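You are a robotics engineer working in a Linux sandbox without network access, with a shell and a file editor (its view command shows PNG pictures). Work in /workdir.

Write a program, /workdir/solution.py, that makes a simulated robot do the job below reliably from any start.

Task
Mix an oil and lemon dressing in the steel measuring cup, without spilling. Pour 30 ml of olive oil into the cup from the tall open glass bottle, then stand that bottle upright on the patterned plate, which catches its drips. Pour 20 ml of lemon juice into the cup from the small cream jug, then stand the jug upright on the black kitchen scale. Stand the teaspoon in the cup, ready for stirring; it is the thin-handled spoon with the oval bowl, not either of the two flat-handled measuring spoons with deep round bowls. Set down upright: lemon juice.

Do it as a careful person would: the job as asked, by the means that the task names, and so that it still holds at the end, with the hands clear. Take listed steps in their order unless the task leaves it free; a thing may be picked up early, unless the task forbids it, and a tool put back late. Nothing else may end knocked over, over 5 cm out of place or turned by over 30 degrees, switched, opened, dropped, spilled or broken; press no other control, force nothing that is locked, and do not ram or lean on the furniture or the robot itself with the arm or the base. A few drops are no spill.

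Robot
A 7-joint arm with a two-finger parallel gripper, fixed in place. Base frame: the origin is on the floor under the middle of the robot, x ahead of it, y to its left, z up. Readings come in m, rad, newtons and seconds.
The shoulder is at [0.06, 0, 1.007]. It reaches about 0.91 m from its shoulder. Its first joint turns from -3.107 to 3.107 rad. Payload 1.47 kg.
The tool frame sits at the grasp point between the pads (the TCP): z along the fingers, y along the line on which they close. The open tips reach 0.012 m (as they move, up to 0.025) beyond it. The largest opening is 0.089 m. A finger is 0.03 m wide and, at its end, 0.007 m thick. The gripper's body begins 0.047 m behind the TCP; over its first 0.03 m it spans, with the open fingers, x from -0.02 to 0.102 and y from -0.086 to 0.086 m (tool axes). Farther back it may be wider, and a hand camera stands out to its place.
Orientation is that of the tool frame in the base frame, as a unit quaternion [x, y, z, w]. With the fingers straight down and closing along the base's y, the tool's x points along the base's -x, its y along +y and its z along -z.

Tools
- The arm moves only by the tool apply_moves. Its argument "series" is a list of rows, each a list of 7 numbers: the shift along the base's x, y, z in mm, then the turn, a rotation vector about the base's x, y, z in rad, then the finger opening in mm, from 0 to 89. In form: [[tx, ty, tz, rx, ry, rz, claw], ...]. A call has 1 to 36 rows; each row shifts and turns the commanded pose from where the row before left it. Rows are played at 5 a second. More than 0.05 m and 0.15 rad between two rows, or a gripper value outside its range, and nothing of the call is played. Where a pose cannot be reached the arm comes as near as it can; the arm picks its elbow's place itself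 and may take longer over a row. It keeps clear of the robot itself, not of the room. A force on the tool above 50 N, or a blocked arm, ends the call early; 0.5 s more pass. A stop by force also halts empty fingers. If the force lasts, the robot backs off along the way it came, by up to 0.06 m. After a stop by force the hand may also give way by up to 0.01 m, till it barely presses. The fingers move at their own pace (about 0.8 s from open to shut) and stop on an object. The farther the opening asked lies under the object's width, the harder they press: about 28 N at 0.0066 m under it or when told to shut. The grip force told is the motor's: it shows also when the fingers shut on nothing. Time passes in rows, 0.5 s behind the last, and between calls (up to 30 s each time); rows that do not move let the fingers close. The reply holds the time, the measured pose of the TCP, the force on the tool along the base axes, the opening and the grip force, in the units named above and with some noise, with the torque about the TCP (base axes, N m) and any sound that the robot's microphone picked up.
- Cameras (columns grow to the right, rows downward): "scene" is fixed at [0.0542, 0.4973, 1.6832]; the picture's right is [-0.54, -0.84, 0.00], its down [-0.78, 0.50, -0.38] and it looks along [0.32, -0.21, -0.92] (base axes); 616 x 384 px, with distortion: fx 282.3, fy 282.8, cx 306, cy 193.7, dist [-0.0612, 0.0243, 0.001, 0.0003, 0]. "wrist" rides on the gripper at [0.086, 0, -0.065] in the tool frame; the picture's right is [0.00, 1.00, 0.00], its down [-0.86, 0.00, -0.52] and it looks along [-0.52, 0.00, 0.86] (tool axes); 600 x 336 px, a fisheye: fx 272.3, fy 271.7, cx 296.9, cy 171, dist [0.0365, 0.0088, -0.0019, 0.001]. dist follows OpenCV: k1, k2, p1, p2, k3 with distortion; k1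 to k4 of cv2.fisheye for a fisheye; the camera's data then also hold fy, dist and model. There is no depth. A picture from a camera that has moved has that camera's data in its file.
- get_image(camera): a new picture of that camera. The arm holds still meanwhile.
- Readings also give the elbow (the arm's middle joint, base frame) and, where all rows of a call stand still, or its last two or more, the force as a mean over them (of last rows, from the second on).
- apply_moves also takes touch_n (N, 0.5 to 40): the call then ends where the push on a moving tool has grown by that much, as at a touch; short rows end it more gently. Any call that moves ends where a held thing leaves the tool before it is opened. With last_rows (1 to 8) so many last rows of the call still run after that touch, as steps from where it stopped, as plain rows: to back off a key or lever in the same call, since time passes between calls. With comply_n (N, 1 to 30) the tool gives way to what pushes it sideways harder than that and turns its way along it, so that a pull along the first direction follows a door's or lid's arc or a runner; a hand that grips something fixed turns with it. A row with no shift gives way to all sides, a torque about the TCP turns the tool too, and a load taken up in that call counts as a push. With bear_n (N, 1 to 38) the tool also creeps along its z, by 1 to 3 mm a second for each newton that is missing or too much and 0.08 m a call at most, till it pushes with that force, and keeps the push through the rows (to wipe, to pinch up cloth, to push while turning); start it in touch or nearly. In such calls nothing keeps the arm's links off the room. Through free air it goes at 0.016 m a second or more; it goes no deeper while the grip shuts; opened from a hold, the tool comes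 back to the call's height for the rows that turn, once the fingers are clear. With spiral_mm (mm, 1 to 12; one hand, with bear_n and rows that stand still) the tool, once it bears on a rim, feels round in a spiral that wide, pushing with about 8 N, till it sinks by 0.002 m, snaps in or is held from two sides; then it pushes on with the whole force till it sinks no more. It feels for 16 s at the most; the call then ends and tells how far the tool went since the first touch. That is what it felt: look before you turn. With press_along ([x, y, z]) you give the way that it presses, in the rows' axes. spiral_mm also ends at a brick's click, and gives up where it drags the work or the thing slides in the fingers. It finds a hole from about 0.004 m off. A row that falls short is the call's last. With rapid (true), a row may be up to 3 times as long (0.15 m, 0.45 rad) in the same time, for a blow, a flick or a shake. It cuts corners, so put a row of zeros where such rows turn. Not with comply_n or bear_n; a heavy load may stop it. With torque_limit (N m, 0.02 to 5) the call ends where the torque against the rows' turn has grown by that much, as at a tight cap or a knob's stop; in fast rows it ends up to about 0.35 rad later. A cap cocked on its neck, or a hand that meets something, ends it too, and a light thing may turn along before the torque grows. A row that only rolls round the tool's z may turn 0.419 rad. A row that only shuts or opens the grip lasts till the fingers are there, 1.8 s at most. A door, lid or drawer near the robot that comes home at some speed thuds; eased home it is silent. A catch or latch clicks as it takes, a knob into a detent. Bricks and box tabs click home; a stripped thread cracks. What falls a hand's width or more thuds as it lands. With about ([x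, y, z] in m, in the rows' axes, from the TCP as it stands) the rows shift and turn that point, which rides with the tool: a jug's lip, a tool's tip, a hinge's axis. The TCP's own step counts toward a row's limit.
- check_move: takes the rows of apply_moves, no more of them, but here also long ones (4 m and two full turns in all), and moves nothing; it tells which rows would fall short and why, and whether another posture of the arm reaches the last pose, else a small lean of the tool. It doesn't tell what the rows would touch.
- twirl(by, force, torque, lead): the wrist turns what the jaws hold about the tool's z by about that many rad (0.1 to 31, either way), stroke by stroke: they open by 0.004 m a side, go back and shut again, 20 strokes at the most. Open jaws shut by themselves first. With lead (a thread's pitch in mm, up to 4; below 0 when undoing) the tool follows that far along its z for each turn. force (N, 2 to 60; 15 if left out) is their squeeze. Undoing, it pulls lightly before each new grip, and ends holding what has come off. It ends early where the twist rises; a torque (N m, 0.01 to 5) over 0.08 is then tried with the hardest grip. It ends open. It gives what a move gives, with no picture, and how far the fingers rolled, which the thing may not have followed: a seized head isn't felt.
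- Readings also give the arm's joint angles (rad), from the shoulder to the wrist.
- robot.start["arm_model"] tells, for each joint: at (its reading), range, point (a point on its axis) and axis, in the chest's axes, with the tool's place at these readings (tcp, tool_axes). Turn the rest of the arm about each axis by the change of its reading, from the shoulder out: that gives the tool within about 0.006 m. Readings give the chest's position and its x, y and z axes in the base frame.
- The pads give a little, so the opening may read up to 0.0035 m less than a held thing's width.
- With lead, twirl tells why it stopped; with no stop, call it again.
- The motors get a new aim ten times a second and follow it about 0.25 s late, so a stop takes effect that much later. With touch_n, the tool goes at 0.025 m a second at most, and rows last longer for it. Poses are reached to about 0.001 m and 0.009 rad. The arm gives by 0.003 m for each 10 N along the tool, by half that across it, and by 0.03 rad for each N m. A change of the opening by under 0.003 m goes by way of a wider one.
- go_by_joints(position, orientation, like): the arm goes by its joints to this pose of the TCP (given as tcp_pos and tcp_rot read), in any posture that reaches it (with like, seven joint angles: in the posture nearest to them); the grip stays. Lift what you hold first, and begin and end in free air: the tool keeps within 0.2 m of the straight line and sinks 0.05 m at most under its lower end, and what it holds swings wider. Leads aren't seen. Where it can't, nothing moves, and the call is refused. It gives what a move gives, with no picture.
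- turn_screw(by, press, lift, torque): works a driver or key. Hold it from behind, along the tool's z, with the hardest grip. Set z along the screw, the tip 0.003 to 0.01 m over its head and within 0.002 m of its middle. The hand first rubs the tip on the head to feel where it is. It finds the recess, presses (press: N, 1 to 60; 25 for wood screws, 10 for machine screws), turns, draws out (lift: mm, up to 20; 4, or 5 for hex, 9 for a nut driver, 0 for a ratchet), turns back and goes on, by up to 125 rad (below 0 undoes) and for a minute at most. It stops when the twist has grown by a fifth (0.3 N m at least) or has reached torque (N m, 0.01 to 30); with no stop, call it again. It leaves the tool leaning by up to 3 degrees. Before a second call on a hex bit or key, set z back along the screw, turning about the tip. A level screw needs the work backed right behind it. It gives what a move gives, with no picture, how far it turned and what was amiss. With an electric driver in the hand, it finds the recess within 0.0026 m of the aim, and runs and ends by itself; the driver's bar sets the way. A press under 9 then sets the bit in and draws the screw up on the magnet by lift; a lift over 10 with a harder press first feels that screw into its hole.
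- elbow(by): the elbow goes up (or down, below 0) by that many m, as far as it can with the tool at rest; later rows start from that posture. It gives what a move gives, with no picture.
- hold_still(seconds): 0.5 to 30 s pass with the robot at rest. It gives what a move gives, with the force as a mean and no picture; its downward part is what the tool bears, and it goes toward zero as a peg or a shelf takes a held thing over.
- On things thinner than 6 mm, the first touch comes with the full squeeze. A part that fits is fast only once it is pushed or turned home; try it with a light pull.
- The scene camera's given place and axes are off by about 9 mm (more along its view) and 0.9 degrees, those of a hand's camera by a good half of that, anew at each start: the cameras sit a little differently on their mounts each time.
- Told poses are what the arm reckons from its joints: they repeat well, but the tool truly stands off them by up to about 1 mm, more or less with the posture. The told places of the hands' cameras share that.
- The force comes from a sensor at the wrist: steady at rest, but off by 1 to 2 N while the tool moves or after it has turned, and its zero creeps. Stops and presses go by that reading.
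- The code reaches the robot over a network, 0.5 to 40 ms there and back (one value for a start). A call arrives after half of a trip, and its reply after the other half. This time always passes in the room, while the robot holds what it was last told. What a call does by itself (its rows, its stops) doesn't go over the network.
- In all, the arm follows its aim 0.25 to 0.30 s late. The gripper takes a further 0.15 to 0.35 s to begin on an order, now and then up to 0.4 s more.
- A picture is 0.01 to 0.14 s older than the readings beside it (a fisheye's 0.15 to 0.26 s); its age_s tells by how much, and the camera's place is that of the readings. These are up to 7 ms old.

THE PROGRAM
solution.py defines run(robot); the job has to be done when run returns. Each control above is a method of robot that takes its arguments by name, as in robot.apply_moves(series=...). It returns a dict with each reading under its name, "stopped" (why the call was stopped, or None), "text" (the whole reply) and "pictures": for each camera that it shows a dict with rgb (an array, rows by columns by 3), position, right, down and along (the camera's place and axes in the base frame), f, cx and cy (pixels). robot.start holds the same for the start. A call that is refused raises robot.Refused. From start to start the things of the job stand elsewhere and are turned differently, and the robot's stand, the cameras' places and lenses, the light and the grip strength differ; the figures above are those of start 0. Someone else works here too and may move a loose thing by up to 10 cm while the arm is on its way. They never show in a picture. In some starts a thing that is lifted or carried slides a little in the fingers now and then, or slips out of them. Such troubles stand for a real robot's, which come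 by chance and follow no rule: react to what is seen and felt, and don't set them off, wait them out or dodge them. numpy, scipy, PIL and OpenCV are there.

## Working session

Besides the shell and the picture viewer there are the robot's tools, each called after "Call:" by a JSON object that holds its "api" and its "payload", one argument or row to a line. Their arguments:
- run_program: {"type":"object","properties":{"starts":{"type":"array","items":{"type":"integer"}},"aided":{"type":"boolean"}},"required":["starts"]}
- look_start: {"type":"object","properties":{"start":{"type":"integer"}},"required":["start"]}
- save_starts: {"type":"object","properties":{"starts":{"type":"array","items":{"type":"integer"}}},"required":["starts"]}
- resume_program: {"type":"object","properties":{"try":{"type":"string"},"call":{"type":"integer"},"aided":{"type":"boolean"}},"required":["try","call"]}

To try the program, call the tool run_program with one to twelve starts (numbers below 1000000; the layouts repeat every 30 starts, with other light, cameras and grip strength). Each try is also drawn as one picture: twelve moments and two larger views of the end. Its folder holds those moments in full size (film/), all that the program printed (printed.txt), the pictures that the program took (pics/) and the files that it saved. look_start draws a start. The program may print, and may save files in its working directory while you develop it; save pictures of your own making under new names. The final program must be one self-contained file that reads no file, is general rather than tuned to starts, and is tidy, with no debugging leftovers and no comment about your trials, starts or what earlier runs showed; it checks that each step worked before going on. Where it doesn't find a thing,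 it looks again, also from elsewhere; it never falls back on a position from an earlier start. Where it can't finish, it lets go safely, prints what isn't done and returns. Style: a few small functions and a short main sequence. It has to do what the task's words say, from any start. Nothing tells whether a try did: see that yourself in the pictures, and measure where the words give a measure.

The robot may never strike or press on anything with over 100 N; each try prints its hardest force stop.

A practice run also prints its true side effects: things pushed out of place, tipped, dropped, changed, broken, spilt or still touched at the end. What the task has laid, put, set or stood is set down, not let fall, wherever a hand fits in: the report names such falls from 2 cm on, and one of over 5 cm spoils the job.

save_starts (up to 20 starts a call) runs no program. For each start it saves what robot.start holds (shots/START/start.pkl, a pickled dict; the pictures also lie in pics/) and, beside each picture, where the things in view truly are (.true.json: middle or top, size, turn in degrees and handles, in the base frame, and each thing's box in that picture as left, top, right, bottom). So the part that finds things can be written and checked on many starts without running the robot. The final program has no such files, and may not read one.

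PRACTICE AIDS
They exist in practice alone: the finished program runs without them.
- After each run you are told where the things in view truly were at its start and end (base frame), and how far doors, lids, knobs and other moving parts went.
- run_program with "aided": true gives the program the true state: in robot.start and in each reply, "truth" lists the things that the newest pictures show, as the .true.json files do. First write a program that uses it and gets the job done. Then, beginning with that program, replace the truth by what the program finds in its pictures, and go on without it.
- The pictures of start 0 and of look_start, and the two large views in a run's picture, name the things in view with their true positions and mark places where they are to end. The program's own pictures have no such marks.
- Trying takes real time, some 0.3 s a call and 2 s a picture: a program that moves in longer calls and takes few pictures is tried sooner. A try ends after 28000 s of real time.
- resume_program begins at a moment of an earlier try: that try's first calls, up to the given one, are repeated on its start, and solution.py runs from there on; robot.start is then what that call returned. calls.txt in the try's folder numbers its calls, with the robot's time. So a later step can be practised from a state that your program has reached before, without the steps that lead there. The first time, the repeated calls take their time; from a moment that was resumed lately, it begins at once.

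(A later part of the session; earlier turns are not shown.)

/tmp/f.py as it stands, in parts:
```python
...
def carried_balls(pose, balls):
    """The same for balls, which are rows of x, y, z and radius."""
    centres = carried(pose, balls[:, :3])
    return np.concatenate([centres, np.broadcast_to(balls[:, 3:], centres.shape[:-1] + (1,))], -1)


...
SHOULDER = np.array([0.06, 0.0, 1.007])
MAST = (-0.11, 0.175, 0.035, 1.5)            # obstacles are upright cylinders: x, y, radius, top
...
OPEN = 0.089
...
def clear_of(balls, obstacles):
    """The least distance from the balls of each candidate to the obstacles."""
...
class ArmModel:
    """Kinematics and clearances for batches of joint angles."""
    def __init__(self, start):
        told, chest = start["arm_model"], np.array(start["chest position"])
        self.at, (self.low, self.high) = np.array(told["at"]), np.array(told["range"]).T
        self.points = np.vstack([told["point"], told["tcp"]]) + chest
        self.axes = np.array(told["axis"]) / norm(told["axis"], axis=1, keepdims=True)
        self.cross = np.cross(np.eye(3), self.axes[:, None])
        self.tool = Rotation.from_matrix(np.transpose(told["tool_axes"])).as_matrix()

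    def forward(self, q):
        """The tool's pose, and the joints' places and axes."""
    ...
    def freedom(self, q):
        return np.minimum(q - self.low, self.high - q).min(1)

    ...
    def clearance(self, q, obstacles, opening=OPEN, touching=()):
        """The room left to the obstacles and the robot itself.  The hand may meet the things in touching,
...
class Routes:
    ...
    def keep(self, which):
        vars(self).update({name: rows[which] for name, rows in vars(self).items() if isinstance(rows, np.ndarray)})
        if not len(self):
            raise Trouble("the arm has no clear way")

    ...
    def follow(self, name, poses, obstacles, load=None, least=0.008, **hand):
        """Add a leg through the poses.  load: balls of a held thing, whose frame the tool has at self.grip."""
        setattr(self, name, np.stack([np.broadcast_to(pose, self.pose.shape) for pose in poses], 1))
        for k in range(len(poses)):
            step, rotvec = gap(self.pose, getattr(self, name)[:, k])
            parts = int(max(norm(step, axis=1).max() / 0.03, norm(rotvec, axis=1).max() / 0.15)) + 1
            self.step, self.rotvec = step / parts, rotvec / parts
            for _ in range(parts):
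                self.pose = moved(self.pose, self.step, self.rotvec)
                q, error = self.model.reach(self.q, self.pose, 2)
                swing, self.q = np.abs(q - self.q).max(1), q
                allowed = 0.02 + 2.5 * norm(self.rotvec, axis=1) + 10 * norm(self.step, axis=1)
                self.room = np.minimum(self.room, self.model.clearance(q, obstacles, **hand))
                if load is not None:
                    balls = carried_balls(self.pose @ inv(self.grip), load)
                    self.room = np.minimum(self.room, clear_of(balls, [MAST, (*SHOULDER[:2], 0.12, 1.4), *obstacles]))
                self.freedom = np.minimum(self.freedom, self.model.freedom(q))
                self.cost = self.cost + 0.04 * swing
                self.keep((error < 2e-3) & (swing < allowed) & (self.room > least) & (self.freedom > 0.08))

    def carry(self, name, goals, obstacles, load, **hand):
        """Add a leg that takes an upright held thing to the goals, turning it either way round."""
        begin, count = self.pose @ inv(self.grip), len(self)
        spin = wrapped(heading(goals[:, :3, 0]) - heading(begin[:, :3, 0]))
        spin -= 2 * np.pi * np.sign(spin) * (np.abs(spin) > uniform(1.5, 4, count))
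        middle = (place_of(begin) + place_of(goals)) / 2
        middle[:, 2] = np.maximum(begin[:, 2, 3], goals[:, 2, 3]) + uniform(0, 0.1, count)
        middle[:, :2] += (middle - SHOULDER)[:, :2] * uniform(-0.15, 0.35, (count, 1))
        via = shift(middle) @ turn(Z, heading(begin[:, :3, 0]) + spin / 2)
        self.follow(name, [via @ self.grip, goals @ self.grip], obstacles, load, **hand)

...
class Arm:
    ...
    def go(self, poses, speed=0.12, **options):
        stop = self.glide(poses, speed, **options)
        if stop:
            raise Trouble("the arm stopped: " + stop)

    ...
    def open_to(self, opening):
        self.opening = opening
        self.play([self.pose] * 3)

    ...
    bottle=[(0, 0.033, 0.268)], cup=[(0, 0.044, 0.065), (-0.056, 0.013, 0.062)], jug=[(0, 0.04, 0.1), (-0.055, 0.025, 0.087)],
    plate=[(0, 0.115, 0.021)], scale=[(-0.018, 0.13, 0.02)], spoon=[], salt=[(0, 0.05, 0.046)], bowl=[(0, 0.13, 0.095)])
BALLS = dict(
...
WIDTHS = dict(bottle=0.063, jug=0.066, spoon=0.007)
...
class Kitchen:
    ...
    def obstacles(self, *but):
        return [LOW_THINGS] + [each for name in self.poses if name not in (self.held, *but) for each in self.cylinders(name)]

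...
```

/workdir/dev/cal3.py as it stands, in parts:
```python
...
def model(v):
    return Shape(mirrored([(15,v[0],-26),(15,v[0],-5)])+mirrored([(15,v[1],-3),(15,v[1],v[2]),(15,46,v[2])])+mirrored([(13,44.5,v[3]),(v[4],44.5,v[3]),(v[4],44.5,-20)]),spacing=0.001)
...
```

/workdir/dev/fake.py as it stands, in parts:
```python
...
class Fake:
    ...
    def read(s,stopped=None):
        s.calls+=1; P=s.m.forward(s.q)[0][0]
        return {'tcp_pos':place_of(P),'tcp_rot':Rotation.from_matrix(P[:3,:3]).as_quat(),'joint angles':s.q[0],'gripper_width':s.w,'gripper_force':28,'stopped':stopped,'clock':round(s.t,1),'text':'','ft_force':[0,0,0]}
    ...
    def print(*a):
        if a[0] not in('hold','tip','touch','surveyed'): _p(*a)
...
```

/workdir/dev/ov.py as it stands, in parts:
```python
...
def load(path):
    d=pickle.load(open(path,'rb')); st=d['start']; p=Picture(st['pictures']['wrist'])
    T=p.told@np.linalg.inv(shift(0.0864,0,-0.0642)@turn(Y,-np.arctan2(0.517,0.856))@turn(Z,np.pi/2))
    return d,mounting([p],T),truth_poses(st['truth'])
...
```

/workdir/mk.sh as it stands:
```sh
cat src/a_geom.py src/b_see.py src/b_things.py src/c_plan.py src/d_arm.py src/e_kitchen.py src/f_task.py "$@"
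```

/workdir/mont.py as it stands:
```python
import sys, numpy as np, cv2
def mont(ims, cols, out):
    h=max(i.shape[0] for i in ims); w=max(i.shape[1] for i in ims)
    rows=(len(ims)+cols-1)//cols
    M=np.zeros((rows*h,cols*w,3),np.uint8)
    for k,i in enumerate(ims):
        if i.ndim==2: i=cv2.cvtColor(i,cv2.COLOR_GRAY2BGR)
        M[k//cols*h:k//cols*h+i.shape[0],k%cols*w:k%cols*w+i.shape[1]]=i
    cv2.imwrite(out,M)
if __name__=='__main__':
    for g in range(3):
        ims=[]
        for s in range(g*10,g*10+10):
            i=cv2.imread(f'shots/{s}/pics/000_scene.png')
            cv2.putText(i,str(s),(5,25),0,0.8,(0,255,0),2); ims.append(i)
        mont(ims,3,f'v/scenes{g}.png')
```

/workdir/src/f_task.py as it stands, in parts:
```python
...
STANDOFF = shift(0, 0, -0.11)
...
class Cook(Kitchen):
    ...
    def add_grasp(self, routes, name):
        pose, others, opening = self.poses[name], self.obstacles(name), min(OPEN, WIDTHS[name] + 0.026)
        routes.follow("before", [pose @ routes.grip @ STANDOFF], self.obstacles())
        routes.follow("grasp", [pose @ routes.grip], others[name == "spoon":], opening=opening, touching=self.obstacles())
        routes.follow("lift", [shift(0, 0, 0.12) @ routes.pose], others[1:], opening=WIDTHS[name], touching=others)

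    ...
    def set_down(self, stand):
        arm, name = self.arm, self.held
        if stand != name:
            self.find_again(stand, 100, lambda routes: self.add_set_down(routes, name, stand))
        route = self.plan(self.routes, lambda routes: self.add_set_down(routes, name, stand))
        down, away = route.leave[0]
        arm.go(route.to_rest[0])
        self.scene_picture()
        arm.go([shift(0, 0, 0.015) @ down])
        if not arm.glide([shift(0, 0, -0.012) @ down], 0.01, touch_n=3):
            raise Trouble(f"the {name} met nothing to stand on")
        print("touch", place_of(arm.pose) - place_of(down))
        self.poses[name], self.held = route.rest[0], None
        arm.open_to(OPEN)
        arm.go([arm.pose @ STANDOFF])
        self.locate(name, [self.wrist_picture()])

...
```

```bash
cd /workdir; python3 - <<'E'
exec(open('/workdir/dev/vz.py').read())
st=pickle.load(open('shots/0/start.pkl','rb')); m=ArmModel(st)
q=np.zeros((31,7)); q[:,3]=np.linspace(-0.2,1.3,31); P,pts,ax=m.forward(q)
d=norm(pts[:,4]-SHOULDER,axis=1); print(np.c_[q[::2,3],d[::2]]); print(pts[0])
E
```

```text
[[-0.2     0.6201]
 [-0.1     0.6289]
 [ 0.      0.636 ]
 [ 0.1     0.6416]
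 [ 0.2     0.6456]
 [ 0.3     0.6481]
 [ 0.4     0.6488]
 [ 0.5     0.648 ]
 [ 0.6     0.6456]
 [ 0.7     0.6416]
 [ 0.8     0.636 ]
 [ 0.9     0.6288]
 [ 1.      0.62  ]
 [ 1.1     0.6097]
 [ 1.2     0.5979]
 [ 1.3     0.5846]]
[[ 0.0599  0.      1.007 ]
 [ 0.0599  0.      1.007 ]
 [ 0.0599 -0.      1.3   ]
 [ 0.1124  0.      1.3   ]
 [-0.0316 -0.      1.6203]
 [-0.0316 -0.      1.6203]
 [-0.1253 -0.      1.7003]]
```

```bash
cd /workdir; python3 - <<'E'
s=open('src/c_plan.py').read()
s=s.replace('''np.array(told["range"]).T
''','''np.array(told["range"]).T
        self.low[3] = 0.53      # the elbow is never quite stretched
''')
open('src/c_plan.py','w').write(s)
s=open('src/f_task.py').read()
s=s.replace('''others[name == "spoon":], opening=opening, touching=self.obstacles())''','''others[name == "spoon":], least=0.003, opening=opening, touching=self.obstacles())''')
s=s.replace('''others[1:], opening=WIDTHS[name], touching=others)''','''others[1:], least=0.003, opening=WIDTHS[name], touching=others)''')
s=s.replace('''        arm.open_to(OPEN)
        arm.go([arm.pose @ STANDOFF])
''','''        arm.open_to(OPEN)
        arm.go([away])
''')
s=s.replace("min(OPEN, WIDTHS[name] + 0.026)","min(OPEN, WIDTHS[name] + 0.024)")
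open('src/f_task.py','w').write(s)
s=open('src/c_plan.py').read()
old=s[s.index("                self.room = np.minimum(self.room, self.model.clearance"):s.index("    def carry(")]
new='''                room = self.model.clearance(q, obstacles, **hand)
                if load is not None:
                    balls = carried_balls(self.pose @ inv(self.grip), load)
                    room = np.minimum(room, clear_of(balls, [MAST, (*SHOULDER[:2], 0.12, 1.4), *obstacles]))
                self.room, self.freedom = np.minimum(self.room, room), np.minimum(self.freedom, self.model.freedom(q))
                self.cost = self.cost + 0.04 * swing
                self.keep((error < 2e-3) & (swing < allowed) & (room > least) & (self.freedom > 0.08))

'''
s=s.replace(old,new)
open('src/c_plan.py','w').write(s)
s=open('src/e_kitchen.py').read()
s=s.replace("salt=[(0, 0.05, 0.046)]","salt=[(0, 0.044, 0.046)]").replace("bowl=[(0, 0.13, 0.095)]","bowl=[(0, 0.123, 0.095)]")
open('src/e_kitchen.py','w').write(s)
E
sh mk.sh dev/log.py dev/e5.py dev/fake.py > /tmp/f.py
(OMP_NUM_THREADS=1 python3 /tmp/f.py 22 1 13 > /tmp/fa.txt 2>&1 &) ; OMP_NUM_THREADS=1 timeout 570 python3 /tmp/f.py 5 27 11 > /tmp/fb.txt 2>&1; sleep 15; cat /tmp/fa.txt /tmp/fb.txt | grep -v "^done"| grep -v "^ *~\|^$" | cut -c1-350 | grep -v "File\|self\.\|routes\.\|raise"; sh mk.sh dev/log.py dev/e5.py > solution.py
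```

```text
START 22
   plan 3.6s room 0.020 free 0.52 cost 0.52 tool z [ 0.81 -0.59 -0.02] x [ 0. -0.  1.]
   plan 4.0s room 0.026 free 0.42 cost 0.76 tool z [ 0.52  0.03 -0.85] x [0.9 0.1 0.5]
   PLAN FAIL take [('look', 700), ('to_rest', 1500), ('leave', 527), ('to_rest', 1500), ('leave', 565), ('up', 60), ('before', 810), ('grasp', 803), ('before', 826), ('grasp', 819), ('before', 825), ('grasp', 816)]
Traceback (most recent call last):
Trouble: the arm has no clear way
END 22 robot 196 s, 104 calls, 48 pics, cpu 32
START 1
   plan 3.0s room 0.020 free 0.41 cost 0.43 tool z [-0.96 -0.23 -0.19] x [-0.2 -0.   1. ]
   plan 3.7s room 0.026 free 0.39 cost 0.77 tool z [ 0.23 -0.01 -0.97] x [ 1.  -0.1  0.2]
   plan 2.6s room 0.019 free 0.89 cost 0.20 tool z [ 0.03  0.01 -1.  ] x [ 1. -0.  0.]
END 1 robot 238 s, 127 calls, 59 pics, cpu 39
START 13
   plan 2.7s room 0.020 free 0.57 cost 0.39 tool z [-0.73 -0.66 -0.18] x [-0.1 -0.1  1. ]
   PLAN FAIL take [('poise', 947), ('pour', 638), ('unpoise', 61), ('to_rest', 1500), ('before', 1753), ('grasp', 1588), ('lift', 1539), ('to_cup', 1500), ('poise', 963), ('pour', 647), ('unpoise', 66), ('to_rest', 1500)]
   plan 1.6s room 0.028 free 0.42 cost 0.16 tool z [-0.18  0.   -0.98] x [-1.   0.   0.2]
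   plan 3.5s room 0.024 free 0.56 cost 0.72 tool z [ 0.7   0.01 -0.72] x [0.7 0.  0.7]
   plan 2.1s room 0.019 free 0.44 cost 0.15 tool z [ 0.   -0.01 -1.  ] x [1. 0. 0.]
END 13 robot 271 s, 140 calls, 63 pics, cpu 49
START 5
   plan 3.4s room 0.014 free 0.57 cost 0.31 tool z [-0.86  0.48 -0.16] x [-0.1  0.1  1. ]
   plan 3.8s room 0.022 free 0.46 cost 0.66 tool z [ 0.76 -0.03 -0.65] x [ 0.6 -0.   0.8]
   plan 1.6s room 0.011 free 0.31 cost 1.43 tool z [-0.43  0.03 -0.9 ] x [-0.9 -0.   0.4]
END 5 robot 237 s, 126 calls, 59 pics, cpu 39
START 27
   plan 2.7s room 0.020 free 0.72 cost 0.53 tool z [ 0.99  0.12 -0.07] x [0.1 0.  1. ]
   plan 3.6s room 0.015 free 0.41 cost 0.43 tool z [ 0.47 -0.01 -0.88] x [ 0.9 -0.   0.5]
   plan 2.3s room 0.011 free 0.45 cost 0.58 tool z [ 0.02  0.14 -0.99] x [ 1. -0.  0.]
END 27 robot 238 s, 134 calls, 59 pics, cpu 34
START 11
   plan 2.7s room 0.018 free 0.61 cost 0.36 tool z [-0.87  0.49 -0.07] x [-0.1  0.   1. ]
   plan 3.2s room 0.013 free 0.35 cost 0.96 tool z [ 0.43  0.24 -0.87] x [0.8 0.4 0.5]
   plan 2.3s room 0.003 free 0.45 cost 0.28 tool z [-0.03 -0.04 -1.  ] x [ 1. -0. -0.]
END 11 robot 237 s, 127 calls, 59 pics, cpu 36
```

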